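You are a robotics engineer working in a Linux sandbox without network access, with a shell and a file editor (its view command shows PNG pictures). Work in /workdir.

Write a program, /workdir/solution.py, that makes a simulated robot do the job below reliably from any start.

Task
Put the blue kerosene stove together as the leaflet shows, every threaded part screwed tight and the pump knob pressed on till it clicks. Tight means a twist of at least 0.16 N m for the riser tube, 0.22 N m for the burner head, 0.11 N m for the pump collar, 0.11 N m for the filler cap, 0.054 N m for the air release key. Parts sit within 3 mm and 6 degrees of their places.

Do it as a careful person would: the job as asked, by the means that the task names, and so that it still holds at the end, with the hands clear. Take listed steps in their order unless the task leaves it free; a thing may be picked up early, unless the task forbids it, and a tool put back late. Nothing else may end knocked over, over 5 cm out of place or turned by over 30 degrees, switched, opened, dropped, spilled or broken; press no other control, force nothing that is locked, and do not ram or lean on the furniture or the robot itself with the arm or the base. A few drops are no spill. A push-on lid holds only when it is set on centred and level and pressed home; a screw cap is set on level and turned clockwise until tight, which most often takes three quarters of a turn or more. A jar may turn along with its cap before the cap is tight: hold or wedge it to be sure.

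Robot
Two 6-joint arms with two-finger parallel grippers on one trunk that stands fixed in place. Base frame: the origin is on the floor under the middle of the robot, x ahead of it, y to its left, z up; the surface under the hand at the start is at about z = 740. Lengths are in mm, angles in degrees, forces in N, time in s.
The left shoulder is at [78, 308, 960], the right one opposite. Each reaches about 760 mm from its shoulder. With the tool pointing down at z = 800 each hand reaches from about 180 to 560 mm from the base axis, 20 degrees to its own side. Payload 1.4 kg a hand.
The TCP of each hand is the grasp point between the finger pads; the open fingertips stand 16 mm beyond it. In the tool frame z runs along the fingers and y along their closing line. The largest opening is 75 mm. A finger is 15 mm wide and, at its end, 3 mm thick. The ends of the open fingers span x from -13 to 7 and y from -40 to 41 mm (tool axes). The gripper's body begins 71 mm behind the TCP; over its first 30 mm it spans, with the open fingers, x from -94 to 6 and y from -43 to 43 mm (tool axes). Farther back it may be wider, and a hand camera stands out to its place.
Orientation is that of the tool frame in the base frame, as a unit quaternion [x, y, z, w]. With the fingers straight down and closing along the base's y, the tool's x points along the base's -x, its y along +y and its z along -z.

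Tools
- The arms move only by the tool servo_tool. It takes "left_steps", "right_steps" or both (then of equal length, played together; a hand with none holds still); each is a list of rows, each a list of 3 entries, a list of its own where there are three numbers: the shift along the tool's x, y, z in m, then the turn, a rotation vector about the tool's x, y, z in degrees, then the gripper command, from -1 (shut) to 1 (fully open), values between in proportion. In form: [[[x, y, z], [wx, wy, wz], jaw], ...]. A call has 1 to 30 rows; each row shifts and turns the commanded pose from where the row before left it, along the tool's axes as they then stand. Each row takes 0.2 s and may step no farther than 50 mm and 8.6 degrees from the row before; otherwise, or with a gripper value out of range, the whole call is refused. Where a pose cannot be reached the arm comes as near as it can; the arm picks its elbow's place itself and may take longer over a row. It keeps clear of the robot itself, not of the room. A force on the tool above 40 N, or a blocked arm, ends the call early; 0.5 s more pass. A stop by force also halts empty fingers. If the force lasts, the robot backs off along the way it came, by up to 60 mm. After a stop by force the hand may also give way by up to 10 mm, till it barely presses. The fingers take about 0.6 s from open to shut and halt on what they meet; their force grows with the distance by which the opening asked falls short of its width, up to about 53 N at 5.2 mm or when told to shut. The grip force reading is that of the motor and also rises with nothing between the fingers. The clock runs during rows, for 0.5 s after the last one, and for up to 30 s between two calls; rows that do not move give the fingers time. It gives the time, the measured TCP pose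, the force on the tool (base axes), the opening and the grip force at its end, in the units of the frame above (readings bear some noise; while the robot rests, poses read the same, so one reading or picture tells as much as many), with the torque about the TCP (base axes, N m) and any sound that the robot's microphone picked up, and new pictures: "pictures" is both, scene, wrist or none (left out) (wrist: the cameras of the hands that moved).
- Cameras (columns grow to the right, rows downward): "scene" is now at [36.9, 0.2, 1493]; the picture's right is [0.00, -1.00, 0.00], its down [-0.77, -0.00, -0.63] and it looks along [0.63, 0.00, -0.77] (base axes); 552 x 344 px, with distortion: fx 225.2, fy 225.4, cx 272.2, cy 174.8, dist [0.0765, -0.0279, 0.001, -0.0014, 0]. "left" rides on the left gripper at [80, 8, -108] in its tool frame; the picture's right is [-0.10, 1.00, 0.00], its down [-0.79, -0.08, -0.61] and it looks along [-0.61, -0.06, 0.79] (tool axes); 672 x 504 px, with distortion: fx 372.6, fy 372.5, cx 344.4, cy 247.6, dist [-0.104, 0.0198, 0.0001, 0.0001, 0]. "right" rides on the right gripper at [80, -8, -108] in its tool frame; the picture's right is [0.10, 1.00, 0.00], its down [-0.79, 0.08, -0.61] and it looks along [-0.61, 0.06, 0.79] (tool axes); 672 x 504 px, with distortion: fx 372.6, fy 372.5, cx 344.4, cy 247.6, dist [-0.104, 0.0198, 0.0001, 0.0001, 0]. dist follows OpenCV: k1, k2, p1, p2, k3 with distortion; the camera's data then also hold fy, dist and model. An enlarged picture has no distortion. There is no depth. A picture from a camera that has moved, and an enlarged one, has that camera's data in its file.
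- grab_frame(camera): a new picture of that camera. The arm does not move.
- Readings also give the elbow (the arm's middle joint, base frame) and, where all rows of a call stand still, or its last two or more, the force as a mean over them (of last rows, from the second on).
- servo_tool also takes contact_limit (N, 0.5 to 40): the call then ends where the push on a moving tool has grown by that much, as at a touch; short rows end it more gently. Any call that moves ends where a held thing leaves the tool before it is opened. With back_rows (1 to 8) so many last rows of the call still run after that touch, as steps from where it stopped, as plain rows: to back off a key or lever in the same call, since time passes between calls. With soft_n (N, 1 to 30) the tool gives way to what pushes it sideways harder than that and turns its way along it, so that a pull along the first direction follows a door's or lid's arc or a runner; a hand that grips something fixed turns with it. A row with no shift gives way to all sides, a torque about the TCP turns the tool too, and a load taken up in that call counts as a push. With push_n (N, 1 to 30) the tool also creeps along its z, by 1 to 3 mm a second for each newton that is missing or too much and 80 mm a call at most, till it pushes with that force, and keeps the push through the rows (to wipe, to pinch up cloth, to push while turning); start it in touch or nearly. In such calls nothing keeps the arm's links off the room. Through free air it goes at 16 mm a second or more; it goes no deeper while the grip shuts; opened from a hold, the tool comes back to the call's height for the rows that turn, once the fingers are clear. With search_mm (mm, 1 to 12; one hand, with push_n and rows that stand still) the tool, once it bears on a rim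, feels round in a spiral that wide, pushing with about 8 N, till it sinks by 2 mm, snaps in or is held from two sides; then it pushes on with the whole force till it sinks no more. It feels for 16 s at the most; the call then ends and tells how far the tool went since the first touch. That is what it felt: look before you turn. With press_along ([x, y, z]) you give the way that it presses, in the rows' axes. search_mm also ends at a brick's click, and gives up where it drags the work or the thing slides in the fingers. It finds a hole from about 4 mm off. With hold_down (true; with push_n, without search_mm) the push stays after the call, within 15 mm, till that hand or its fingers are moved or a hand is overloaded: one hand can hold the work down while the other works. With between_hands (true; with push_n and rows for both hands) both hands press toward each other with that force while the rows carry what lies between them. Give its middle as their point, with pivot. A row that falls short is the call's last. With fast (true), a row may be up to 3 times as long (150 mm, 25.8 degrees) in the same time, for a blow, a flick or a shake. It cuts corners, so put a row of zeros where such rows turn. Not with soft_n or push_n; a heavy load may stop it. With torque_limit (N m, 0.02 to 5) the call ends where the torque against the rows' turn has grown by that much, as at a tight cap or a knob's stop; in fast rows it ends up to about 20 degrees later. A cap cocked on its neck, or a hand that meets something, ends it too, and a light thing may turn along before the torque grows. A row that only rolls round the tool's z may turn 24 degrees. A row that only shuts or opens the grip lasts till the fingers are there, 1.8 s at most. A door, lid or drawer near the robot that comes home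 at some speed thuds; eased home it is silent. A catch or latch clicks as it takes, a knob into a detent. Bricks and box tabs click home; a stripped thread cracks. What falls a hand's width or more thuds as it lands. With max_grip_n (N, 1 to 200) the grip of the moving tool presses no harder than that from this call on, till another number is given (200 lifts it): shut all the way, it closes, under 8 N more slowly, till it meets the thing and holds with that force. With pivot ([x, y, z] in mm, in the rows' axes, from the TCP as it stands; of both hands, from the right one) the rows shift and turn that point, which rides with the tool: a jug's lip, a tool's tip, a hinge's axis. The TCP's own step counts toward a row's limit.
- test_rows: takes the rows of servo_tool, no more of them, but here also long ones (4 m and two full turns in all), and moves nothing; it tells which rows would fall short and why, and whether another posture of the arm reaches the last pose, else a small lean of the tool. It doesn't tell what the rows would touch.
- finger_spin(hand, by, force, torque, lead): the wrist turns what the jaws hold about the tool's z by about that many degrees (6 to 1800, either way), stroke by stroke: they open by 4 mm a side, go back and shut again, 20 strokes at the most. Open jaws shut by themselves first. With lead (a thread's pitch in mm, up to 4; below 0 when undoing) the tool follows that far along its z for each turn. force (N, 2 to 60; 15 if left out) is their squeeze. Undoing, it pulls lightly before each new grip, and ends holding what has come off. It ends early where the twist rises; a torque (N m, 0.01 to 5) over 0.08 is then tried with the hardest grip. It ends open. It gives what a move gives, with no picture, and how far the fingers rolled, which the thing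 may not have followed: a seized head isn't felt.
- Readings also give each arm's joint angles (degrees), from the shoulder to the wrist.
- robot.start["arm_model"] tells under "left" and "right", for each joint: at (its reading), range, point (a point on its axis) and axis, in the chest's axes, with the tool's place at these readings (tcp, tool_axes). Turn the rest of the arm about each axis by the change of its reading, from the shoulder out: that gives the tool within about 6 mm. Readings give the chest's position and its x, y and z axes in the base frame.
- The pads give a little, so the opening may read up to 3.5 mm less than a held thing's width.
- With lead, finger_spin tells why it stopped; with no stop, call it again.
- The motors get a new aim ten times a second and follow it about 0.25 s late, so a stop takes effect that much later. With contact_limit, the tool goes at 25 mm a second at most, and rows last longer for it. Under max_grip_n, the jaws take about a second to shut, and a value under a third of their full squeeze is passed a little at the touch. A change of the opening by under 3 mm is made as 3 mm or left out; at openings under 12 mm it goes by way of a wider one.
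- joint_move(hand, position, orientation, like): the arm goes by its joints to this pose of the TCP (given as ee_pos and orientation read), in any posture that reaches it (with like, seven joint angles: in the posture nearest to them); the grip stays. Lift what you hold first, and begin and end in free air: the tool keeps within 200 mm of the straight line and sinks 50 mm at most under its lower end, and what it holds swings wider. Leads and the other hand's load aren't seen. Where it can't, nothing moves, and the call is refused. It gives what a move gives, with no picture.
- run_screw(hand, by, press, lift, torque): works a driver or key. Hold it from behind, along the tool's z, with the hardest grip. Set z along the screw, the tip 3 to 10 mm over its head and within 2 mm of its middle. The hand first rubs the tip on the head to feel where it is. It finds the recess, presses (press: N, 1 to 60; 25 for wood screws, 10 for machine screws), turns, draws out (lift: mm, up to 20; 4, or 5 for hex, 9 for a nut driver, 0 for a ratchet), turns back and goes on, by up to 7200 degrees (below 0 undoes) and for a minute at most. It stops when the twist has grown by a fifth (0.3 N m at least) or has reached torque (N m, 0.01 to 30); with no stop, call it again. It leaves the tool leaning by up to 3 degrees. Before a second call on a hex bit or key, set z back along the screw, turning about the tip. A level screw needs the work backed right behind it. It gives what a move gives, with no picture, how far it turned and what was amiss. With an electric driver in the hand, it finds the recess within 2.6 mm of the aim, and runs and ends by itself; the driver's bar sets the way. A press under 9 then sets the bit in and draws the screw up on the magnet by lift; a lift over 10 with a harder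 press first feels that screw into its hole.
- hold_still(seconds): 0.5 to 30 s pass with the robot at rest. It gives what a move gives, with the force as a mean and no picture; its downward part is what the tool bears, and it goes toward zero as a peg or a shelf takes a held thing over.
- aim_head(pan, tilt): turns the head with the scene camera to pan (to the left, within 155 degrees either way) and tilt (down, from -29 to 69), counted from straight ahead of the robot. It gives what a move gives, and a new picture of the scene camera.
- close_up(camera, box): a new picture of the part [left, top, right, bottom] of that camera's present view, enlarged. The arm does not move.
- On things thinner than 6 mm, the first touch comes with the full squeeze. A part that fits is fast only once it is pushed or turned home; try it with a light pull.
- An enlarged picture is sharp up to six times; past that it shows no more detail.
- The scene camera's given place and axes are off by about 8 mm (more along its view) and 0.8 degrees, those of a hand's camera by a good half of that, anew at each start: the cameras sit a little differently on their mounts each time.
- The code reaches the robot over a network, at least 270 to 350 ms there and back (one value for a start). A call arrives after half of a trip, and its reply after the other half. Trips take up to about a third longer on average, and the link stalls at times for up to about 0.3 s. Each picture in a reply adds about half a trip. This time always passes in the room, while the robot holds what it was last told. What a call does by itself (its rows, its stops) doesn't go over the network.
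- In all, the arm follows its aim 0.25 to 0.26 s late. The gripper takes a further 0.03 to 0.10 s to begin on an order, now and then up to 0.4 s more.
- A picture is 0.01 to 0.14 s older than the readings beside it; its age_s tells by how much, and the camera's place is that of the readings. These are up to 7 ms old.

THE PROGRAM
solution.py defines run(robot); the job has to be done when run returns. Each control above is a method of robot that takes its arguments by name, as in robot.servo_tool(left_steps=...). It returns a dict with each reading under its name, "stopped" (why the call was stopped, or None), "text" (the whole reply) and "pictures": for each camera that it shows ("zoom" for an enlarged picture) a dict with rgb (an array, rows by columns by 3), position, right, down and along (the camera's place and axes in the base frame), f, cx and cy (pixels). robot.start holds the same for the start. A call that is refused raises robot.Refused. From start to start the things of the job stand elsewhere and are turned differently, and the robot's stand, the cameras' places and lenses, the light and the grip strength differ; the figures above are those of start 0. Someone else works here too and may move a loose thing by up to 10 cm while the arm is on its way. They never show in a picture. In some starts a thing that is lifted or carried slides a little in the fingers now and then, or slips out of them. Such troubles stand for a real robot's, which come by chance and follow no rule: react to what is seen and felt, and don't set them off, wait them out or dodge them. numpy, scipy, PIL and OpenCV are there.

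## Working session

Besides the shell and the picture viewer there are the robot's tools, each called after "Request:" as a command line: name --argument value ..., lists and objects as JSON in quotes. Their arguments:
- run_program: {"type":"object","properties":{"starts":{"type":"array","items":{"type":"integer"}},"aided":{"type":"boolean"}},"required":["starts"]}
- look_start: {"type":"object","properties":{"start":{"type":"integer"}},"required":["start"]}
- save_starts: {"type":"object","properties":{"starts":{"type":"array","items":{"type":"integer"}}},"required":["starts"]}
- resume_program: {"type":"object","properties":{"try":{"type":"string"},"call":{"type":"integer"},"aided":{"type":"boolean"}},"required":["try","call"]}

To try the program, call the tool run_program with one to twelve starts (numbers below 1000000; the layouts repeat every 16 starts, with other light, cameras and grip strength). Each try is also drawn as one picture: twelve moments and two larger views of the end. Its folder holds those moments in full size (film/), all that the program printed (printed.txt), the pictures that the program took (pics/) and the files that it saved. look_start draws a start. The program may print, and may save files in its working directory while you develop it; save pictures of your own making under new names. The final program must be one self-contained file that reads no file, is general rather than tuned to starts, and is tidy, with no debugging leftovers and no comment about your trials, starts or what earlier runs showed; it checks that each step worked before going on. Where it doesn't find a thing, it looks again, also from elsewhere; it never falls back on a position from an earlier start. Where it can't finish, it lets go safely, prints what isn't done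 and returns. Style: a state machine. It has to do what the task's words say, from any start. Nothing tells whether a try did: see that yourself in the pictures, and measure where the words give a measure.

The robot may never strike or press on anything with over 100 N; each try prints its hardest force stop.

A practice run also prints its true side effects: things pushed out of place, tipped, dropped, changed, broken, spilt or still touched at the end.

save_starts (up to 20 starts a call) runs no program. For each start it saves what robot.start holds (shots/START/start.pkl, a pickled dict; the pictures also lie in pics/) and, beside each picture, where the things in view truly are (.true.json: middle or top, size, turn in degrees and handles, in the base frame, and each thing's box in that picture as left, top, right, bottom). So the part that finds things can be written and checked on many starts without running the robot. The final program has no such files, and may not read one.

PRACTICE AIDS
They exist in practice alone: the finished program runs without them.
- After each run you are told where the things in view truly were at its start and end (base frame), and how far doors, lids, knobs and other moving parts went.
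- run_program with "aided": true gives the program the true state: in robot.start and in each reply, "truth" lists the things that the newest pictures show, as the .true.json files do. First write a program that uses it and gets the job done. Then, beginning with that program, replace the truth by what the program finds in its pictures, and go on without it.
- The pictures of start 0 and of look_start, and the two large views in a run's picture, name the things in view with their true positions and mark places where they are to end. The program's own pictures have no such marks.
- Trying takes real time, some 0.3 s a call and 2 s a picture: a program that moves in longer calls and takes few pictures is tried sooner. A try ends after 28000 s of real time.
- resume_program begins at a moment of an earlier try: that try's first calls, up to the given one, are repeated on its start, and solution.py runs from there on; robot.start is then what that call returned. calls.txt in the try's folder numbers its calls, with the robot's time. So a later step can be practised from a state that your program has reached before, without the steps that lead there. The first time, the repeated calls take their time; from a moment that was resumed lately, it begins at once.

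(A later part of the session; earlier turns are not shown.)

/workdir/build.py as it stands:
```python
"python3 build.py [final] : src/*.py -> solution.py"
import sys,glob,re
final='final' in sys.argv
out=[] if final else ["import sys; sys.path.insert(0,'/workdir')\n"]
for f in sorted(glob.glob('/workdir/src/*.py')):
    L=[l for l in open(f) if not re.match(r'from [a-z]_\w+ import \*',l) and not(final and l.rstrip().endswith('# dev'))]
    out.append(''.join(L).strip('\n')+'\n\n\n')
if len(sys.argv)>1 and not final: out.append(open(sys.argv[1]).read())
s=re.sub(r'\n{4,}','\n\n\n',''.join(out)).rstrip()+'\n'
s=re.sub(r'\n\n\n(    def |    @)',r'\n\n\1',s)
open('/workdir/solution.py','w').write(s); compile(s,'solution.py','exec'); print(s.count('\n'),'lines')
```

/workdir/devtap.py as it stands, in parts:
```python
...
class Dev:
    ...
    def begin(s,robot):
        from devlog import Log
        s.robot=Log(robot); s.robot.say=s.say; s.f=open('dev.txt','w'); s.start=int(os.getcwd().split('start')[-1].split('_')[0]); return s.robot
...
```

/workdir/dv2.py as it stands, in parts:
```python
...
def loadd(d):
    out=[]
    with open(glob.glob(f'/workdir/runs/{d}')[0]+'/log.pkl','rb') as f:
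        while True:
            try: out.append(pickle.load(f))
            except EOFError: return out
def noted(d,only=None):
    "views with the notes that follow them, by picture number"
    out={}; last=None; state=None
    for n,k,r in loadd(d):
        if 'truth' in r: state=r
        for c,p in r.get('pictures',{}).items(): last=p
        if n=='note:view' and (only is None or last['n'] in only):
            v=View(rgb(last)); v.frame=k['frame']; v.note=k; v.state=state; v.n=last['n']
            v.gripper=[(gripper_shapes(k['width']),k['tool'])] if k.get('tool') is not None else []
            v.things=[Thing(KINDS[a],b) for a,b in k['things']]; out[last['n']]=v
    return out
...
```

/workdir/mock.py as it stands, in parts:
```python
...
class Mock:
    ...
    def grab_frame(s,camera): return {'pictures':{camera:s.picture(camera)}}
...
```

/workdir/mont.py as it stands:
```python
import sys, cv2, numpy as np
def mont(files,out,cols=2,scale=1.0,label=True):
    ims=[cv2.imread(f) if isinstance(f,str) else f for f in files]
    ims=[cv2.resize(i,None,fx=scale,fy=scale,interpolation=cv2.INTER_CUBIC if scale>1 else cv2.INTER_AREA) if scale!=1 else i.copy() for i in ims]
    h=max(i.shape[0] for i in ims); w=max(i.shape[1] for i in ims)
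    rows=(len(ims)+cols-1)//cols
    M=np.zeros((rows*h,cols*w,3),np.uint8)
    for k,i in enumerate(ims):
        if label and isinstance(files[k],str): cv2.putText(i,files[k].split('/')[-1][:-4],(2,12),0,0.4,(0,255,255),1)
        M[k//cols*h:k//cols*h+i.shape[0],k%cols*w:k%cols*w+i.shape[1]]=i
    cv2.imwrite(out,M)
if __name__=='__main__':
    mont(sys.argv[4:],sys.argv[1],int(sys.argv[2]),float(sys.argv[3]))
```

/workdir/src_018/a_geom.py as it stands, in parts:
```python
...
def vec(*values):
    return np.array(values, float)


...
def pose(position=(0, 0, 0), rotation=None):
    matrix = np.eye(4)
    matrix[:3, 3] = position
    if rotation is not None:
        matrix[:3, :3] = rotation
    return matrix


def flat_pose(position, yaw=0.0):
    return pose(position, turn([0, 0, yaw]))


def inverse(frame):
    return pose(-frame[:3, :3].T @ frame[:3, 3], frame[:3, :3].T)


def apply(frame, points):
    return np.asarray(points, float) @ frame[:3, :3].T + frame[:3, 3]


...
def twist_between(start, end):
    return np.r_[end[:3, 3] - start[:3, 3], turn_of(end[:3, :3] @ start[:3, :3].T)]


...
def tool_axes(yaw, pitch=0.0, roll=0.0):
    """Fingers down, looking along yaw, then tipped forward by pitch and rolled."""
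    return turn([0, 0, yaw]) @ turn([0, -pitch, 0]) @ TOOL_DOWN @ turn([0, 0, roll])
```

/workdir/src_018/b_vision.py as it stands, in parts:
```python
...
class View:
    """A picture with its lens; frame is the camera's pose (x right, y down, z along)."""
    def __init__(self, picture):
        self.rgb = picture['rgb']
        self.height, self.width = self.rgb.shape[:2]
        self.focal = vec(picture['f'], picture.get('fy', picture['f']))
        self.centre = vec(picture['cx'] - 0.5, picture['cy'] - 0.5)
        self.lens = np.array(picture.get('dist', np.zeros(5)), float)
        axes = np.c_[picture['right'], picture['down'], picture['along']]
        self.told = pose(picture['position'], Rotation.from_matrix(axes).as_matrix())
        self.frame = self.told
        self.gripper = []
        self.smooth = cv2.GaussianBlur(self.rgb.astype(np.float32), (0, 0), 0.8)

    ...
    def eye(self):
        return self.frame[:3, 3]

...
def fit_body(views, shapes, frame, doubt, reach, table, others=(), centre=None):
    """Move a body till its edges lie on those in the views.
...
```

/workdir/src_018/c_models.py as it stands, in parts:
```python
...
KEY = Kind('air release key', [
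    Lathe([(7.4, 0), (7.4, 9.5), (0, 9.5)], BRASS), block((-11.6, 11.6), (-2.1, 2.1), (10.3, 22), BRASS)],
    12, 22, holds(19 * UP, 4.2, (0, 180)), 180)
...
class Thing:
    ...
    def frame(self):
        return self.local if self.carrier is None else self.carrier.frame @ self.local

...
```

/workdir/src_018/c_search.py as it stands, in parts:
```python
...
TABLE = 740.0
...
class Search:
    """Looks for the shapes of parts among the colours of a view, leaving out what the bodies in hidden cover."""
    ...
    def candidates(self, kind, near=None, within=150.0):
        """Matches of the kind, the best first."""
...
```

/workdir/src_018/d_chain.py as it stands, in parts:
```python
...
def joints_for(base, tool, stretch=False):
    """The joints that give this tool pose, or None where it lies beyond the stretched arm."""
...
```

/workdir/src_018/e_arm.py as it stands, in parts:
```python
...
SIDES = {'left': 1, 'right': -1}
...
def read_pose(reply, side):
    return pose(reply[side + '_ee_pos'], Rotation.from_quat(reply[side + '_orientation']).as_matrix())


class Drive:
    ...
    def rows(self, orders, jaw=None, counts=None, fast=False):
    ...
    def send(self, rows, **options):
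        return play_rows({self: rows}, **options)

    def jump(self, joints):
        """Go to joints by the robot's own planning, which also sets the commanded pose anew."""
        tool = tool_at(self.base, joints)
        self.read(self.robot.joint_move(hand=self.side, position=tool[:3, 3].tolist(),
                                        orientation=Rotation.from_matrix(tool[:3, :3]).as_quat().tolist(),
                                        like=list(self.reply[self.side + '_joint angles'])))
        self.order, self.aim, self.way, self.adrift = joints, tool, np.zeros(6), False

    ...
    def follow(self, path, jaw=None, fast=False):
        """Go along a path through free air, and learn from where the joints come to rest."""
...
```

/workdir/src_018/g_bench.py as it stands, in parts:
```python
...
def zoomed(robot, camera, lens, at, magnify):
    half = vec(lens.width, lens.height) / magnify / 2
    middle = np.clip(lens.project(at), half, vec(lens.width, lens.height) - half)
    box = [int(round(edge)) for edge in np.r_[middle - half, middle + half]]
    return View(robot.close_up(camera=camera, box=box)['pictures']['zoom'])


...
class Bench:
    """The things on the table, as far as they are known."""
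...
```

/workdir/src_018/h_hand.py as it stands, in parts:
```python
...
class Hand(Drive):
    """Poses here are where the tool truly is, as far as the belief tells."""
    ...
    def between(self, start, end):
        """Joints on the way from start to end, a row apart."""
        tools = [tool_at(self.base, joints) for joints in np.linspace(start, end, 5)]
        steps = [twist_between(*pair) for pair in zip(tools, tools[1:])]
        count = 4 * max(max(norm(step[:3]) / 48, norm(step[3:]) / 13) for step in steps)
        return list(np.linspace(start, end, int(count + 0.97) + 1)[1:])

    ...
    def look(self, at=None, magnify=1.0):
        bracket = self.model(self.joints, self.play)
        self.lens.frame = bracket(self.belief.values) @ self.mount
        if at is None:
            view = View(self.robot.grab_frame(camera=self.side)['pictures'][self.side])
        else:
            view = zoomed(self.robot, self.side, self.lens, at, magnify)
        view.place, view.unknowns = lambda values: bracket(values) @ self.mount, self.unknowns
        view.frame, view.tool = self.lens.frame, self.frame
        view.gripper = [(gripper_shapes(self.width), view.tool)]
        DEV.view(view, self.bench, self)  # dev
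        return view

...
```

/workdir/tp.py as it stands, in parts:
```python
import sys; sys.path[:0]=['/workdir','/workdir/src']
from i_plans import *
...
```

```bash
cd /workdir && cat > /tmp/k2.py <<'E'
import sys; sys.path[:0]=['/workdir','/workdir/src']
from dv2 import *
np.set_printoptions(precision=2,suppress=True,linewidth=200)
for run in ('018_start312',):
    L=loadd(run); start=L[0][2]
    mount={s:inverse(read_pose(start,s))@View(rgb(start['pictures'][s])).told for s in SIDES}
    last=start; out=[]; lk=None
    for n,k,r in L:
        if n in('grab_frame','close_up') and k['camera']!='scene':
            s=k['camera']; p=list(r['pictures'].values())[0]
            if p['n']==60: print(repr(p['position'][0]),repr(p['right'][0]))
            told=View(rgb(p)).told
            d=twist_between(np.eye(4),inverse(read_pose(last,s))@told@inverse(mount[s]))
            print(p['n'],s[0],n[:4],lk,d,p['age_s'])
        elif 'left_ee_pos' in r: last=r; lk=(n[:5],k.get('fast'))
E
python3 /tmp/k2.py
```

```text
10 l grab ('servo', True) [0.03 0.1  0.14 0.01 0.06 0.04] 0.028
11 l grab ('servo', True) [-0.25  0.35  0.1  -0.1  -0.03  0.05] 0.013
12 l grab ('servo', True) [-0.45 -0.52  0.21 -0.05  0.05 -0.  ] 0.041
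13 r grab ('servo', True) [ 0.15  0.06 -0.13 -0.04 -0.01 -0.05] 0.04
14 r grab ('servo', True) [ 0.2  -0.02  0.08  0.    0.02  0.03] 0.025
15 r grab ('servo', True) [ 1.04 -0.09  0.49 -0.11 -0.06  0.  ] 0.033
16 r grab ('servo', True) [-0.72 -0.43  0.25 -0.05  0.18  0.02] 0.043
17 l grab ('servo', True) [ 0.52  1.03  1.94 -0.17  0.14 -0.02] 0.021
18 r grab ('servo', True) [ 0.48  0.17  0.09 -0.    0.15  0.01] 0.043
19 r grab ('servo', True) [-0.57 -1.64  0.4  -0.12  0.21  0.07] 0.02
20 r grab ('servo', True) [ 0.05 -0.29  0.27 -0.06  0.06  0.03] 0.046
21 r grab ('servo', True) [ 0.7  -0.08  0.03 -0.06 -0.1   0.02] 0.018
22 l grab ('servo', True) [-0.28 -0.39  0.2  -0.04  0.1   0.11] 0.036
23 l grab ('servo', True) [-0.26  0.11  0.02 -0.03 -0.17  0.14] 0.026
24 l grab ('servo', True) [ 0.87 -0.07  0.15 -0.21  0.08  0.1 ] 0.031
25 l grab ('servo', True) [-0.12  0.16  0.02 -0.04  0.06 -0.03] 0.021
26 r grab ('servo', True) [ 1.66 -1.38 -0.65  0.2   0.05  0.02] 0.023
27 r grab ('servo', True) [ 1.74 -0.02 -0.68 -0.12 -0.04  0.06] 0.021
28 r grab ('servo', True) [-0.52 -1.23  0.34 -0.04  0.17  0.02] 0.042
29 l grab ('servo', True) [ 0.91 -0.02  0.09 -0.15  0.02  0.11] 0.037
30 l grab ('servo', True) [-0.02 -0.51  0.35 -0.05  0.08  0.07] 0.025
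31 l clos ('servo', True) [-0.01 -0.52  0.35 -0.04  0.08  0.08] 0.042
32 l grab ('servo', None) [ 0.24 -0.37  0.28  0.02  0.15  0.09] 0.033
33 l clos ('servo', None) [ 0.23 -0.36  0.27  0.02  0.14  0.09] 0.02
34 l grab ('servo', True) [ 0.12  0.06 -0.1  -0.06 -0.02  0.06] 0.036
35 l grab ('servo', True) [-0.26 -0.3   0.02 -0.07  0.05  0.06] 0.027
36 l clos ('servo', True) [-0.26 -0.28  0.12 -0.08  0.05  0.06] 0.044
37 l grab ('servo', None) [ 0.08 -0.39  0.1  -0.01  0.07  0.13] 0.041
38 l clos ('servo', None) [ 0.08 -0.43 -0.01  0.01  0.07  0.13] 0.015
39 l grab ('servo', True) [-0.27  0.14  0.33 -0.09  0.01  0.1 ] 0.022
40 l grab ('servo', True) [ 0.95  0.3  -0.2  -0.16 -0.07  0.1 ] 0.029
41 l clos ('servo', True) [ 1.07  0.28 -0.11 -0.15 -0.06  0.1 ] 0.016
42 l grab ('servo', None) [ 0.98  0.06 -0.   -0.14 -0.04  0.09] 0.023
43 l clos ('servo', None) [ 0.87  0.08 -0.01 -0.16 -0.05  0.09] 0.03
44 l grab ('servo', True) [ 0.53  0.05  0.27 -0.11  0.04  0.07] 0.03
45 l grab ('servo', True) [ 0.79 -0.04  0.1  -0.14  0.01  0.11] 0.018
46 l clos ('servo', True) [ 0.77 -0.04 -0.   -0.15  0.    0.11] 0.038
47 l grab ('servo', None) [ 0.89  0.2   0.08 -0.15  0.08  0.13] 0.021
48 l clos ('servo', None) [ 0.76  0.22 -0.03 -0.16  0.06  0.13] 0.018
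49 r grab ('servo', True) [-0.59 -0.61 -0.06 -0.03  0.06  0.06] 0.032
55 r grab ('servo', True) [ 0.09 -3.5  -1.96  0.28  0.18 -0.07] 0.036
56 r grab ('servo', True) [ 2.12 -0.55  1.54  0.03  0.41  0.08] 0.018
57 r clos ('servo', True) [ 2.15 -0.56  1.65  0.03  0.41  0.08] 0.045
58 r grab ('servo', None) [ 1.44 -0.21 -0.14 -0.15  0.04 -0.04] 0.047
59 r clos ('servo', None) [ 1.45 -0.18 -0.24 -0.17  0.04 -0.04] 0.041
np.float64(513.7) np.float64(0.6725)
60 r grab ('servo', True) [ 1.17 -0.14 -0.34 -0.06  0.02  0.02] 0.021
61 r grab ('servo', True) [ 2.08 -0.98 -0.2   0.1   0.07 -0.03] 0.033
62 r grab ('servo', True) [ 0.25  0.7  -1.89 -0.36 -0.21  0.13] 0.034
63 r grab ('servo', True) [-3.4   4.45 -8.19 -1.36 -1.    0.2 ] 0.026
64 r grab ('servo', True) [ 1.21 -0.15 -0.23 -0.03  0.08  0.05] 0.038
```

```bash
cd /workdir && cat > /tmp/k3.py <<'E'
import sys; sys.path[:0]=['/workdir','/workdir/src']
from dv2 import *
np.set_printoptions(precision=1,suppress=True,linewidth=200)
for run,ns in (('018_start312',range(55,65)),('018_start306',range(52,61))):
    V=noted(run,list(ns))
    for n,v in V.items():
        tr=[t for t in v.state['truth'] if 'key' in t['name']]
        s=''
        if tr:
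            t=tr[0]; true=flat_pose((*t['centre'][:2],740),t['yaw'])
            m=Search(v,v.gripper).candidates(KEY,true[:3,3],40)
            if m:
                f=fit_body([v],KEY.shapes,m[0][1],[10,10,10,.5,.5,8],5,TABLE-30,v.gripper,apply(m[0][1],KEY.middle))
                s=f'match {m[0][1][:3,3]-true[:3,3]} free {f.frame[:3,3]-true[:3,3]} {f.support:.2f}'
        print(n,twist_between(v.told,v.frame),np.array(v.state['right_joint angles']),s)
E
python3 /tmp/k3.py
```

```text
Traceback (most recent call last):
  File "/tmp/k3.py", line 15, in <module>
    print(n,twist_between(v.told,v.frame),np.array(v.state['right_joint angles']),s)
                                                   ~~~~~~~^^^^^^^^^^^^^^^^^^^^^^
KeyError: 'right_joint angles'
```

```bash
cd /workdir && sed -i "s/,np.array(v.state\['right_joint angles'\])//" /tmp/k3.py && python3 /tmp/k3.py
```

```text
55 [-7.7 -7.9 -5.5 -4.2  4.1 -1.3] 
56 [-5.9 -5.9  3.2 -2.7  3.6 -1. ] match [-18.7  -3.8   0. ] free [-10.8  -6.9  -5.5] 1.00
57 [-5.9 -5.9  3.3 -2.6  3.6 -1. ] 
58 [-6.9 -6.5 -9.6 -3.   2.7 -1.1] 
59 [-6.9 -6.5 -9.7 -3.   2.7 -1.1] 
60 [-8.6 -2.8  1.   0.2  3.6 -0.8] match [ 3.1 -7.3  0. ] free [ 0.7 -4.7  4.6] 1.00
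61 [-10.1  -6.3  -1.2  -0.1   3.8  -0.8] match [-12.7  -6.9   0. ] free [-12.5  -7.5  -1. ] 1.00
62 [-9.5 -3.5 -1.6 -0.3  3.9 -0.8] match [-10.6  -6.5   0. ] free [-9.5 -7.6 -1.7] 1.00
63 [-12.7  -4.7  -6.7   0.2   5.7  -0.8] 
64 [-8.4 -2.  -0.2 -0.2  3.8 -0.9] 
52 [ 4.7  3.2 -8.1 -0.8 -3.8  2. ] 
53 [ 4.7  3.2 -8.1 -0.7 -3.8  2. ] 
54 [-1.1  1.  -8.1 -0.6 -3.4  2.3] 
55 [-1.1  1.  -8.2 -0.6 -3.4  2.3] 
56 [ 5.8  0.5 -6.1 -3.3 -2.5  2.2] match [14.1 -0.9  0. ] free [14.7 -1.6 -1.7] 1.00
57 [ 5.4 -1.2 -6.5 -2.8 -1.9  1.9] 
58 [11.9  0.7  1.  -3.4 -2.6  1.5] match [12.9  0.2  0. ] free [13.  -0.1  0.8] 1.00
59 [ 5.7 -1.4 -5.3 -2.8 -2.5  2. ] match [13.  -2.4  0. ] free [13.  -2.3  0.2] 1.00
60 [ 5.4 -1.3 -4.9 -2.9 -2.3  2. ] match [13.  -2.2  0. ] free [13.3 -2.  -0.3] 1.00
```

```bash
cd /workdir && cat > xp3.py <<'E'
def run(robot):
    robot=DEV.begin(robot); bench=Bench(robot); hand=Hand(robot,'right',bench)
    hand.jump(hand.parking)
    P=[((330,-330,900),0,0,0),((590,-300,860),0,10,46),((602,-288,865),0,20,53),((587,-299,862),0,10,52),((400,-420,880),-20,0,40),((520,-420,860),-15,0,40),((640,-380,870),-10,35,0),((330,-100,930),35,0,10)]
    for i,(p,yaw,pitch,roll) in enumerate(P):
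        tool=pose(p,tool_axes(yaw,pitch,roll))
        end=hand.joints_for(tool); hand.follow(hand.between(hand.joints,end)+[end],40,fast=DEV.start%2==0)
        first=read_pose(hand.reply,'right'); out=[]; ref=None
        for n in range(4):
            v=View(robot.grab_frame(camera='right')['pictures']['right']); g=cv2.cvtColor(v.rgb,cv2.COLOR_RGB2GRAY)[20:220,200:480].astype(np.float32)
            if ref is None: ref,t0=g,v.told
            s=cv2.phaseCorrelate(ref.copy(),g.copy(),cv2.createHanningWindow(g.shape[::-1],cv2.CV_32F))[0]
            out.append((vec(*s),v.told[:3,3]-(first@hand.mount)[:3,3]))
        hand.send(hand.rows([hand.order]))
        DEV.say(i,hand.joints,out,twist_between(first,read_pose(hand.reply,'right')))
E
python3 build.py xp3.py
```

```text
2383 lines
```

Request:
run_program --starts '[312,305]'

```text
start 312: the program ran to its end; ended at 47 s after 49 calls; force stops 0; side effects: none; picture: runs/019_start312/film.png
truly, at the start (base frame, mm): stove tank middle [553.0, 38.0, 801.0], turned -85.0 degrees; priming cup middle [481.0, -222.0, 746.0], turned -82.0 degrees; inner burner cap middle [647.0, -211.0, 749.0], turned -77.0 degrees; outer burner cap middle [553.0, -233.0, 754.0], turned -101.0 degrees; stove leg middle [447.0, 422.0, 827.0], turned 165.0 degrees; stove leg middle [435.0, 374.0, 827.0], turned 165.0 degrees; stove leg middle [422.0, 325.0, 827.0], turned 165.0 degrees; pot ring middle [620.0, 336.0, 750.0], turned -72.0 degrees; pump plunger middle [395.0, 281.0, 800.0], turned -105.0 degrees; riser tube middle [407.0, -160.0, 769.0], turned -84.0 degrees; burner head middle [409.0, -226.0, 763.0], turned -79.0 degrees; pump collar middle [514.0, -306.0, 747.0], turned -63.0 degrees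; pump knob middle [658.0, -344.0, 751.0], turned -116.0 degrees; filler cap middle [550.0, 473.0, 752.0], turned -99.0 degrees; air release key middle [591.0, -301.0, 751.0], turned -67.0 degrees; stove leg rack middle [426.0, 350.0, 759.0], turned -105.0 degrees
truly, at the end (base frame, mm): stove tank middle [553.0, 38.0, 801.0], turned -85.0 degrees; priming cup middle [481.0, -222.0, 746.0], turned -82.0 degrees; inner burner cap middle [647.0, -211.0, 749.0], turned -77.0 degrees; outer burner cap middle [553.0, -233.0, 754.0], turned -101.0 degrees; stove leg middle [447.0, 422.0, 827.0], turned 165.0 degrees; stove leg middle [435.0, 374.0, 827.0], turned 165.0 degrees; stove leg middle [422.0, 325.0, 827.0], turned 165.0 degrees; pot ring middle [620.0, 336.0, 750.0], turned -72.0 degrees; pump plunger middle [395.0, 281.0, 800.0], turned -105.0 degrees; riser tube middle [407.0, -160.0, 769.0], turned -84.0 degrees; burner head middle [409.0, -226.0, 763.0], turned -79.0 degrees; pump collar middle [514.0, -306.0, 747.0], turned -63.0 degrees; pump knob middle [658.0, -344.0, 751.0], turned -116.0 degrees; filler cap middle [550.0, 473.0, 752.0], turned -99.0 degrees; air release key middle [591.0, -301.0, 751.0], turned -67.0 degrees; stove leg rack middle [426.0, 350.0, 759.0], turned -105.0 degrees

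start 305: the program ran to its end; ended at 56 s after 51 calls; force stops 2, the hardest at 40 N; side effects: none; picture: runs/019_start305/film.png
truly, at the start (base frame, mm): stove tank middle [636.0, 47.0, 801.0], turned -81.0 degrees; priming cup middle [365.0, -123.0, 746.0], turned -126.0 degrees; inner burner cap middle [431.0, -87.0, 749.0], turned -101.0 degrees; outer burner cap middle [624.0, -228.0, 754.0], turned -97.0 degrees; stove leg middle [427.0, 372.0, 827.0], turned 180.0 degrees; stove leg middle [427.0, 322.0, 827.0], turned 180.0 degrees; stove leg middle [427.0, 272.0, 827.0], turned 180.0 degrees; pot ring middle [637.0, 366.0, 750.0], turned -90.0 degrees; pump plunger middle [412.0, 222.0, 800.0], turned -90.0 degrees; riser tube middle [434.0, -144.0, 769.0], turned -106.0 degrees; burner head middle [380.0, -266.0, 763.0], turned -121.0 degrees; pump collar middle [489.0, -199.0, 747.0], turned -122.0 degrees; pump knob middle [597.0, -328.0, 751.0], turned -73.0 degrees; filler cap middle [480.0, 526.0, 752.0], turned -79.0 degrees; air release key middle [537.0, -380.0, 751.0], turned -123.0 degrees; stove leg rack middle [424.0, 297.0, 759.0], turned -90.0 degrees
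truly, at the end (base frame, mm): stove tank middle [636.0, 47.0, 801.0], turned -81.0 degrees; priming cup middle [365.0, -123.0, 746.0], turned -126.0 degrees; inner burner cap middle [431.0, -87.0, 749.0], turned -101.0 degrees; outer burner cap middle [624.0, -228.0, 754.0], turned -97.0 degrees; stove leg middle [427.0, 372.0, 827.0], turned 180.0 degrees; stove leg middle [427.0, 322.0, 827.0], turned 180.0 degrees; stove leg middle [427.0, 272.0, 827.0], turned 180.0 degrees; pot ring middle [637.0, 366.0, 750.0], turned -90.0 degrees; pump plunger middle [412.0, 222.0, 800.0], turned -90.0 degrees; riser tube middle [434.0, -144.0, 769.0], turned -106.0 degrees; burner head middle [380.0, -266.0, 763.0], turned -121.0 degrees; pump collar middle [489.0, -199.0, 747.0], turned -122.0 degrees; pump knob middle [597.0, -328.0, 751.0], turned -73.0 degrees; filler cap middle [480.0, 526.0, 752.0], turned -79.0 degrees; air release key middle [537.0, -380.0, 751.0], turned -123.0 degrees; stove leg rack middle [424.0, 297.0, 759.0], turned -90.0 degrees
```

```bash
cd /workdir && cut -c1-330 runs/019_start312/dev.txt; echo; cut -c1-330 runs/019_start305/dev.txt
```

```text
7s c7 p7 0 [-5.2 12.6 110.2 58.2 -.13 -4.1] (([-.00 .00] [-.37 .17 -.07]) ([-.57 -.03] [-.47 .17 -.07]) ([.04 .03] [-.47 .17 -.07]) ([-.03 .01] [-.47 .17 -.07])) [-.30 -.20 -.20 -.11 .00 .00]
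14s c13 p11 1 [-3.7 74.3 28.5 72.3 .60 41.7] (([.00 .00] [3.6 -.10 -1.8]) ([-14.9 -6.6] [10.3 -.40 -8.3]) ([-31.3 -40.5] [10.4 -.40 -8.3]) ([-40.5 -56.7] [6.9 .10 -13.7])) [-5.7 -.60 -36.6 .08 2.6 .05]
18s c19 p15 2 [-2.8 52.6 59.8 41.6 .77 49.3] (([-.00 -.00] [2.6 .66 9.2]) ([22.7 28.3] [3.2 .46 9.9]) ([27.9 87.7] [2.3 .56 8.4]) ([75.7 -9.4] [2.0 .56 8.0])) [6.0 .20 12.0 -.09 -2.0 .05]
23s c25 p19 3 [-4.2 62.9 38.1 63.5 -.44 47.6] (([.00 .00] [-.37 .79 .86]) ([-1.8 -2.7] [.03 .79 1.5]) ([-1.8 -2.7] [.03 .79 1.5]) ([-2.1 -3.5] [.03 .79 1.5])) [2.1 -.30 2.2 -.09 -.47 -.06]
29s c31 p23 4 [-23.8 30.7 93.9 49.8 1.2 36.6] (([.00 -.00] [-2.6 1.9 -1.3]) ([.01 -.09] [-2.7 1.8 -1.2]) ([.01 -.04] [-2.7 1.8 -1.2]) ([.01 .01] [-2.7 1.8 -1.2])) [-2.3 .80 -1.7 .07 .35 -.00]
35s c37 p27 5 [-17.6 63.0 38.9 72.9 .87 37.6] (([.00 .00] [-.79 .97 .68]) ([.44 -13.6] [-.29 .77 2.1]) ([-14.5 .01] [.01 .67 3.0]) ([-6.9 -7.0] [.01 .67 3.0])) [2.0 -.60 3.9 -.26 -.51 -.01]
40s c43 p31 6 [-7.4 53.4 59.5 27.1 -1.1 1.6] (([.00 -.00] [-1.1 .15 -.34]) ([-.10 -.01] [-1.1 .15 -.34]) ([.02 -.05] [-1.2 .15 -.34]) ([-6.5 .16] [-1.2 .15 -.24])) [-.20 -.10 .20 -.04 .04 .12]
47s c49 p35 7 [35.8 24.0 93.6 59.5 -3.2 10.4] (([-.00 -.00] [-.15 -.14 -.10]) ([.02 .05] [-.15 -.14 .00]) ([.09 .11] [-.15 -.14 .00]) ([.15 .18] [-.25 -.14 .00])) [-.20 -.20 .10 .00 .00 .00]

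8s c7 p7 0 [-5.4 12.7 109.6 57.9 .36 -5.7] (([-.00 -.00] [.38 -.02 .15]) ([-.06 .11] [.38 -.02 .15]) ([.00 .17] [.38 -.02 .05]) ([-.06 .29] [.28 -.02 .05])) [-.30 .20 -.30 -.00 .11 .11]
16s c13 p11 1 [-3.4 73.9 30.9 66.5 .49 43.4] (([.00 -.00] [2.1 -1.1 5.8]) ([-.06 -14.5] [-15.9 -.52 -33.7]) ([.95 .25] [-15.5 -.22 -32.0]) ([.61 .32] [-15.5 -.22 -31.9])) [-24.8 .70 -41.5 .33 6.3 -.06]
18s c14 p11 REPLY servo_tool {'stopped': 'stopped in row 2 (right hand): the force on the tool passed its limit at 40 N (the readings are from after the stop); the commanded pose is now the measured one', 'stopped in row 2 (right hand)': 'the force on the tool passed its limit at 40 N (the readings are from after the stop); the 
22s c20 p15 2 [-3.4 73.2 29.8 66.1 .41 43.6] (([.00 -.00] [-1.1 -.76 1.8]) ([.09 .17] [-1.2 -.76 1.9]) ([.18 .15] [-1.2 -.76 1.9]) ([.04 .17] [-1.2 -.76 1.9])) [-.10 .10 1.3 .05 .10 .00]
24s c21 p15 REPLY servo_tool {'stopped': 'stopped in row 5 (right hand): the force on the tool passed its limit at 40 N (the readings are from after the stop); the commanded pose is now the measured one', 'stopped in row 5 (right hand)': 'the force on the tool passed its limit at 40 N (the readings are from after the stop); the 
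29s c27 p19 3 [-3.6 67.8 30.1 70.5 .50 47.9] (([-.00 -.00] [-3.0 -.19 3.1]) ([.11 .00] [-3.1 -.19 3.1]) ([.16 -.01] [-3.1 -.19 3.1]) ([.12 -.05] [-3.0 -.19 3.2])) [-3.3 .60 1.9 .09 .71 .01]
36s c33 p23 4 [-23.8 30.3 89.2 61.1 -.49 36.5] (([-.00 .00] [.66 -1.4 -1.1]) ([.03 .04] [.76 -1.4 -1.3]) ([.07 -.01] [-.14 -1.2 -1.9]) ([-.05 -.03] [-.74 -.85 -2.5])) [.60 -.20 -2.1 -.17 -.30 .00]
41s c39 p27 5 [-17.7 64.0 31.2 75.1 .04 37.1] (([.00 .00] [3.0 -1.8 -7.5]) ([-19.0 -37.2] [3.4 -1.9 -7.3]) ([-37.9 -74.6] [3.5 -2.0 -7.6]) ([-46.0 -87.4] [4.4 -2.1 -6.3])) [7.3 -2.1 -4.4 -.32 -1.4 -.04]
48s c45 p31 6 [-7.6 54.2 55.6 35.0 -1.2 .99] (([-.00 -.00] [-.53 -.01 .88]) ([-.11 .01] [-.63 -.01 .88]) ([.05 -.02] [-.63 -.01 .88]) ([-.01 -.07] [-.73 -.01 .98])) [-.40 .10 .00 .01 .11 -.00]
56s c51 p35 7 [35.4 23.6 87.0 71.8 .09 10.1] (([.00 .00] [.77 .78 .36]) ([.01 .09] [.67 .78 .36]) ([-.05 .18] [.67 .78 .36]) ([-.03 .31] [.67 .78 .36])) [-.20 -.10 .00 .00 .00 .00]
```

```bash
cd /workdir && python3 mont.py v/a.png 4 0.55 runs/019_start305/p/02[4-7]_r.png runs/019_start312/p/01[2-5]_r.png runs/019_start312/p/00[89]_r.png runs/019_start312/p/01[01]_r.png
```

```text
(no output)
```

View /workdir/v/a.png

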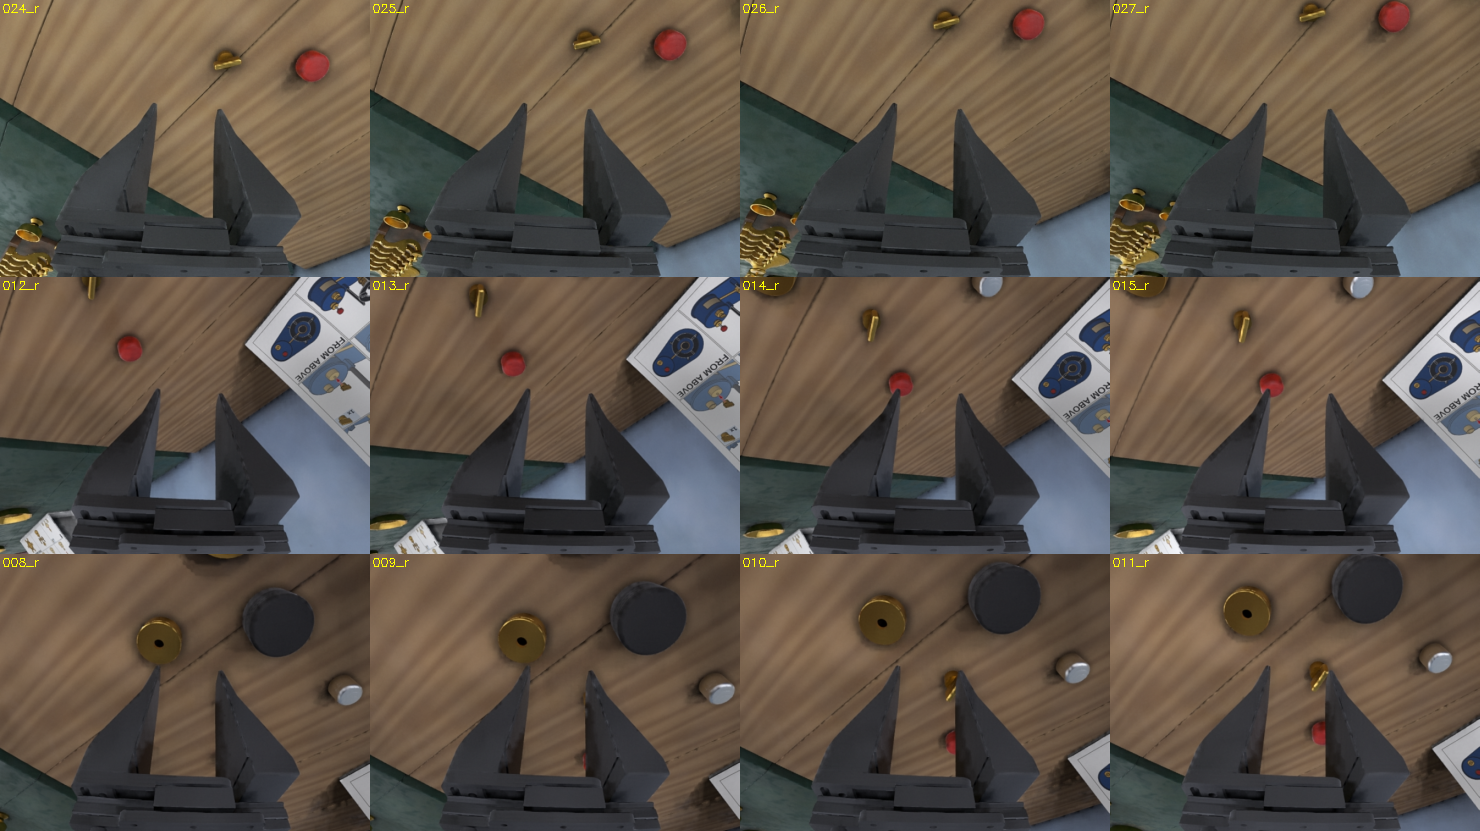

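```bash
cd /workdir && cat > /tmp/k4.py <<'E'
import sys; sys.path[:0]=['/workdir','/workdir/src']
from dv2 import *
for run in ('019_start305','019_start312'):
  for n,k,r in loadd(run):
    if 'right_ee_pos' in r: print(r['call'],n[:5],r['time_s'],r['right_ee_pos'],r['right_joint angles'],r['right_wrist_force'],r['right_elbow'],r['chest position'],r['chest axes'][0],r['left_ee_pos'])
E
python3 /tmp/k4.py | sed 's/, / /g'
```

```text
0 start 0.0 [319.0 -233.8 993.8] [12.2 7.9 0.0 92.9 78.7 89.7 11.7] [0.4 -0.7 0.1] [114.9 -288.0 1220.9] [-0.1 0.1 959.8] [1.0 0.0 0.0] [284.0 431.7 990.8]
1 joint 1.7 [248.4 -469.0 984.9] [-41.6 -2.3 0.0 104.9 69.0 90.3 -0.6] [4.0 -2.7 2.6] [66.9 -306.1 1223.9] [-0.1 0.1 959.8] [1.0 -0.0001 0.0] [284.1 431.6 990.8]
2 servo 4.6 [331.3 -329.1 897.4] [-5.5 12.7 0.0 109.5 57.9 89.6 -5.7] [0.0 -0.7 2.8] [137.9 -307.1 1217.8] [-0.1 0.1 959.8] [1.0 0.0 0.0] [284.0 431.7 990.8]
7 servo 8.2 [331.0 -328.9 897.1] [-5.4 12.7 0.0 109.6 57.9 89.6 -5.7] [0.1 -1.2 2.8] [137.9 -307.1 1217.8] [-0.1 0.1 959.8] [1.0 0.0 0.0] [284.0 431.7 990.8]
8 servo 12.2 [616.4 -300.7 828.2] [-3.3 74.6 0.0 20.4 69.9 89.5 43.4] [-11.8 0.1 -2.4] [334.1 -315.9 1029.9] [-0.1 0.1 959.8] [1.0 0.0 0.0] [284.0 431.7 990.8]
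13 servo 16.4 [591.6 -300.0 786.7] [-3.4 73.9 0.0 30.9 66.5 89.5 43.4] [-21.8 1.7 -6.3] [333.1 -315.9 1033.0] [-0.1 0.1 959.8] [1.0 0.0 0.0] [284.0 431.7 990.8]
14 servo 17.7 [593.7 -300.5 779.1] [-3.4 74.7 0.0 31.0 65.3 89.5 43.6] [10.2 0.0 -1.6] [334.1 -316.1 1029.8] [-0.1 0.1 959.8] [1.0 0.0 0.0] [284.0 431.7 990.8]
15 joint 18.8 [600.0 -300.8 796.2] [-3.4 73.2 0.0 30.2 65.7 89.6 43.6] [-11.3 0.6 1.0] [332.0 -316.1 1035.9] [-0.1 0.1 959.8] [1.0 0.0 0.0] [284.0 431.7 990.8]
20 servo 22.3 [599.9 -300.7 797.5] [-3.4 73.2 0.0 29.8 66.2 89.6 43.6] [-12.2 0.4 -0.3] [332.0 -316.1 1035.9] [-0.1 0.1 959.8] [1.0 0.0 0.0] [284.0 431.7 990.8]
21 servo 24.4 [594.6 -299.6 834.9] [-3.7 68.7 0.0 30.5 70.0 89.5 47.9] [1.6 0.4 -0.7] [324.8 -317.0 1056.0] [-0.1 0.1 959.8] [1.0 0.0 0.0] [284.0 431.7 990.8]
22 joint 25.6 [599.2 -299.9 842.9] [-3.6 67.9 0.0 30.3 69.5 89.5 47.9] [-7.1 1.0 -1.5] [324.1 -316.8 1059.0] [-0.1 0.1 959.8] [1.0 0.0 0.0] [284.0 431.7 990.8]
27 servo 29.2 [595.9 -299.3 844.8] [-3.6 67.8 0.0 30.1 70.5 89.5 47.9] [-9.5 -0.1 -1.4] [323.9 -316.0 1059.8] [-0.1 0.1 959.8] [1.0 0.0 0.0] [284.0 431.7 990.8]
28 servo 31.9 [396.6 -421.5 881.2] [-23.8 30.4 0.0 88.7 62.0 90.5 36.5] [8.4 -3.7 0.1] [200.2 -361.9 1187.9] [-0.1 0.1 959.8] [1.0 0.0 0.0] [284.0 431.7 990.8]
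33 servo 35.6 [397.2 -421.7 879.1] [-23.8 30.3 0.0 89.2 61.1 90.5 36.5] [6.7 -2.2 0.6] [200.2 -361.9 1187.9] [-0.1 0.1 959.8] [1.0 0.0 0.0] [284.0 431.7 990.8]
34 servo 37.8 [549.1 -428.0 875.0] [-17.7 63.3 0.0 31.6 76.8 90.0 37.1] [-14.0 3.4 -3.9] [304.1 -378.1 1079.0] [-0.1 0.1 959.8] [1.0 0.0 0.0] [284.0 431.7 990.8]
39 servo 41.4 [556.4 -430.1 870.6] [-17.7 64.0 0.0 31.2 75.1 90.0 37.1] [-13.9 3.9 -5.0] [305.0 -378.0 1076.0] [-0.1 0.1 959.8] [1.0 0.0 0.0] [284.0 431.7 990.8]
40 servo 44.7 [642.5 -379.9 865.9] [-7.6 54.3 0.0 55.5 35.0 91.2 1.0] [12.2 -1.7 0.2] [292.0 -331.1 1114.0] [-0.1 0.1 959.8] [1.0 0.0 0.0] [284.0 431.7 990.8]
45 servo 48.4 [642.1 -379.8 865.9] [-7.6 54.2 0.0 55.6 35.0 91.2 1.0] [11.0 -2.5 -0.6] [292.0 -331.1 1114.0] [-0.1 0.1 959.8] [1.0 0.0 0.0] [284.0 431.7 990.8]
46 servo 52.1 [318.8 -106.4 933.8] [35.4 23.6 0.0 86.9 71.8 89.9 10.0] [5.9 2.7 0.9] [162.9 -227.0 1202.0] [-0.1 0.1 959.8] [1.0 0.0 0.0] [284.0 431.7 990.8]
51 servo 55.9 [318.6 -106.5 933.8] [35.4 23.6 0.0 87.0 71.8 89.9 10.1] [4.3 2.6 0.1] [162.2 -226.9 1202.0] [-0.1 0.1 959.8] [1.0 0.0 0.0] [284.0 431.7 990.8]
0 start 0.0 [238.0 -490.8 989.8] [-40.8 4.9 0.0 97.3 78.1 90.0 -39.9] [0.2 0.0 -0.2] [91.8 -328.0 1222.9] [-0.0 -0.1 960.1] [1.0 0.0 0.0] [281.5 430.9 990.4]
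1 joint 1.3 [246.0 -467.7 985.5] [-41.3 -2.5 0.0 104.9 69.6 89.5 -5.7] [3.5 -3.4 2.8] [65.9 -306.1 1223.9] [-0.0 -0.1 960.1] [1.0 0.0 0.0] [281.5 430.9 990.4]
2 servo 3.3 [327.2 -327.7 896.3] [-5.2 12.6 0.0 110.1 58.2 90.1 -4.1] [-0.5 -0.5 1.3] [137.0 -306.9 1218.0] [-0.0 -0.1 960.1] [1.0 0.0 0.0] [281.5 431.0 990.4]
7 servo 6.8 [326.9 -327.9 896.1] [-5.2 12.6 0.0 110.2 58.2 90.1 -4.1] [-0.4 -0.1 0.7] [137.0 -306.9 1218.0] [-0.0 -0.1 960.1] [1.0 0.0 0.0] [281.5 431.0 990.4]
8 servo 9.6 [580.7 -301.8 830.7] [-3.7 71.5 0.0 25.6 75.4 89.4 41.7] [-12.5 0.8 -0.7] [330.1 -317.1 1044.1] [-0.0 -0.1 960.1] [1.0 0.0 0.0] [281.5 431.0 990.4]
13 servo 13.5 [575.0 -302.4 794.1] [-3.7 74.2 0.0 28.5 72.3 89.4 41.7] [11.9 -0.6 -1.3] [334.0 -318.1 1032.1] [-0.0 -0.1 960.1] [1.0 0.0 0.0] [281.5 431.0 990.4]
14 servo 15.2 [613.8 -292.3 842.2] [-2.9 53.8 0.0 59.7 42.6 89.3 49.3] [13.0 -2.7 -1.0] [293.1 -312.1 1116.0] [-0.0 -0.1 960.1] [1.0 0.0 0.0] [281.5 431.0 990.4]
19 servo 18.5 [619.8 -292.1 854.2] [-2.9 52.6 0.0 59.8 41.6 89.2 49.3] [10.6 -1.1 1.1] [289.0 -311.1 1120.0] [-0.0 -0.1 960.1] [1.0 0.0 0.0] [281.5 431.0 990.4]
20 servo 20.1 [601.4 -308.6 850.1] [-4.2 62.9 0.0 38.6 63.5 90.4 47.6] [-13.0 0.8 -2.1] [314.0 -319.1 1080.0] [-0.0 -0.1 960.1] [1.0 0.0 0.0] [281.5 431.0 990.4]
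25 servo 23.4 [603.5 -308.9 852.3] [-4.2 62.9 0.0 38.1 63.5 90.4 47.6] [-12.1 1.9 -1.5] [314.0 -319.1 1080.0] [-0.0 -0.1 960.1] [1.0 0.0 0.0] [281.5 431.0 990.4]
26 servo 26.0 [420.8 -426.9 857.4] [-23.8 30.7 0.0 93.4 49.9 88.8 36.6] [7.1 -2.9 -0.1] [201.8 -362.1 1187.0] [-0.0 -0.1 960.1] [1.0 0.0 0.0] [281.6 430.9 990.4]
31 servo 29.2 [418.5 -426.1 855.7] [-23.8 30.7 0.0 93.9 49.8 88.8 36.6] [6.9 -2.8 0.2] [201.0 -362.1 1187.0] [-0.0 -0.1 960.1] [1.0 0.0 0.0] [281.5 431.0 990.4]
32 servo 31.3 [538.2 -420.9 842.2] [-17.6 63.0 0.0 39.8 72.5 89.1 37.6] [-12.0 3.5 -2.4] [302.9 -376.9 1079.9] [-0.0 -0.1 960.1] [1.0 0.0 0.0] [281.5 431.0 990.4]
37 servo 34.7 [540.2 -421.5 846.1] [-17.6 63.0 0.0 38.9 72.9 89.1 37.6] [-13.0 3.7 -1.1] [302.9 -376.9 1079.9] [-0.0 -0.1 960.1] [1.0 0.0 0.0] [281.6 431.0 990.4]
38 servo 36.9 [656.5 -379.8 864.8] [-7.5 53.4 0.0 59.5 27.1 91.0 1.6] [13.4 -2.5 0.4] [290.0 -329.9 1116.9] [-0.0 -0.1 960.1] [1.0 0.0 0.0] [281.5 431.0 990.4]
43 servo 40.2 [656.3 -379.9 865.0] [-7.4 53.4 0.0 59.5 27.1 91.1 1.6] [13.3 -1.8 -0.1] [290.0 -329.9 1116.9] [-0.0 -0.1 960.1] [1.0 0.0 0.0] [281.5 431.0 990.4]
44 servo 43.7 [337.9 -101.6 898.2] [35.8 24.0 0.0 93.6 59.5 93.2 10.4] [5.3 3.9 0.6] [162.9 -226.1 1200.9] [-0.0 -0.1 960.1] [1.0 0.0 0.0] [281.5 431.0 990.4]
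49 servo 47.0 [337.7 -101.8 898.3] [35.8 24.0 0.0 93.7 59.5 93.2 10.4] [5.3 3.1 0.0] [162.9 -226.1 1200.9] [-0.0 -0.1 960.1] [1.0 0.0 0.0] [281.6 431.0 990.4]
```

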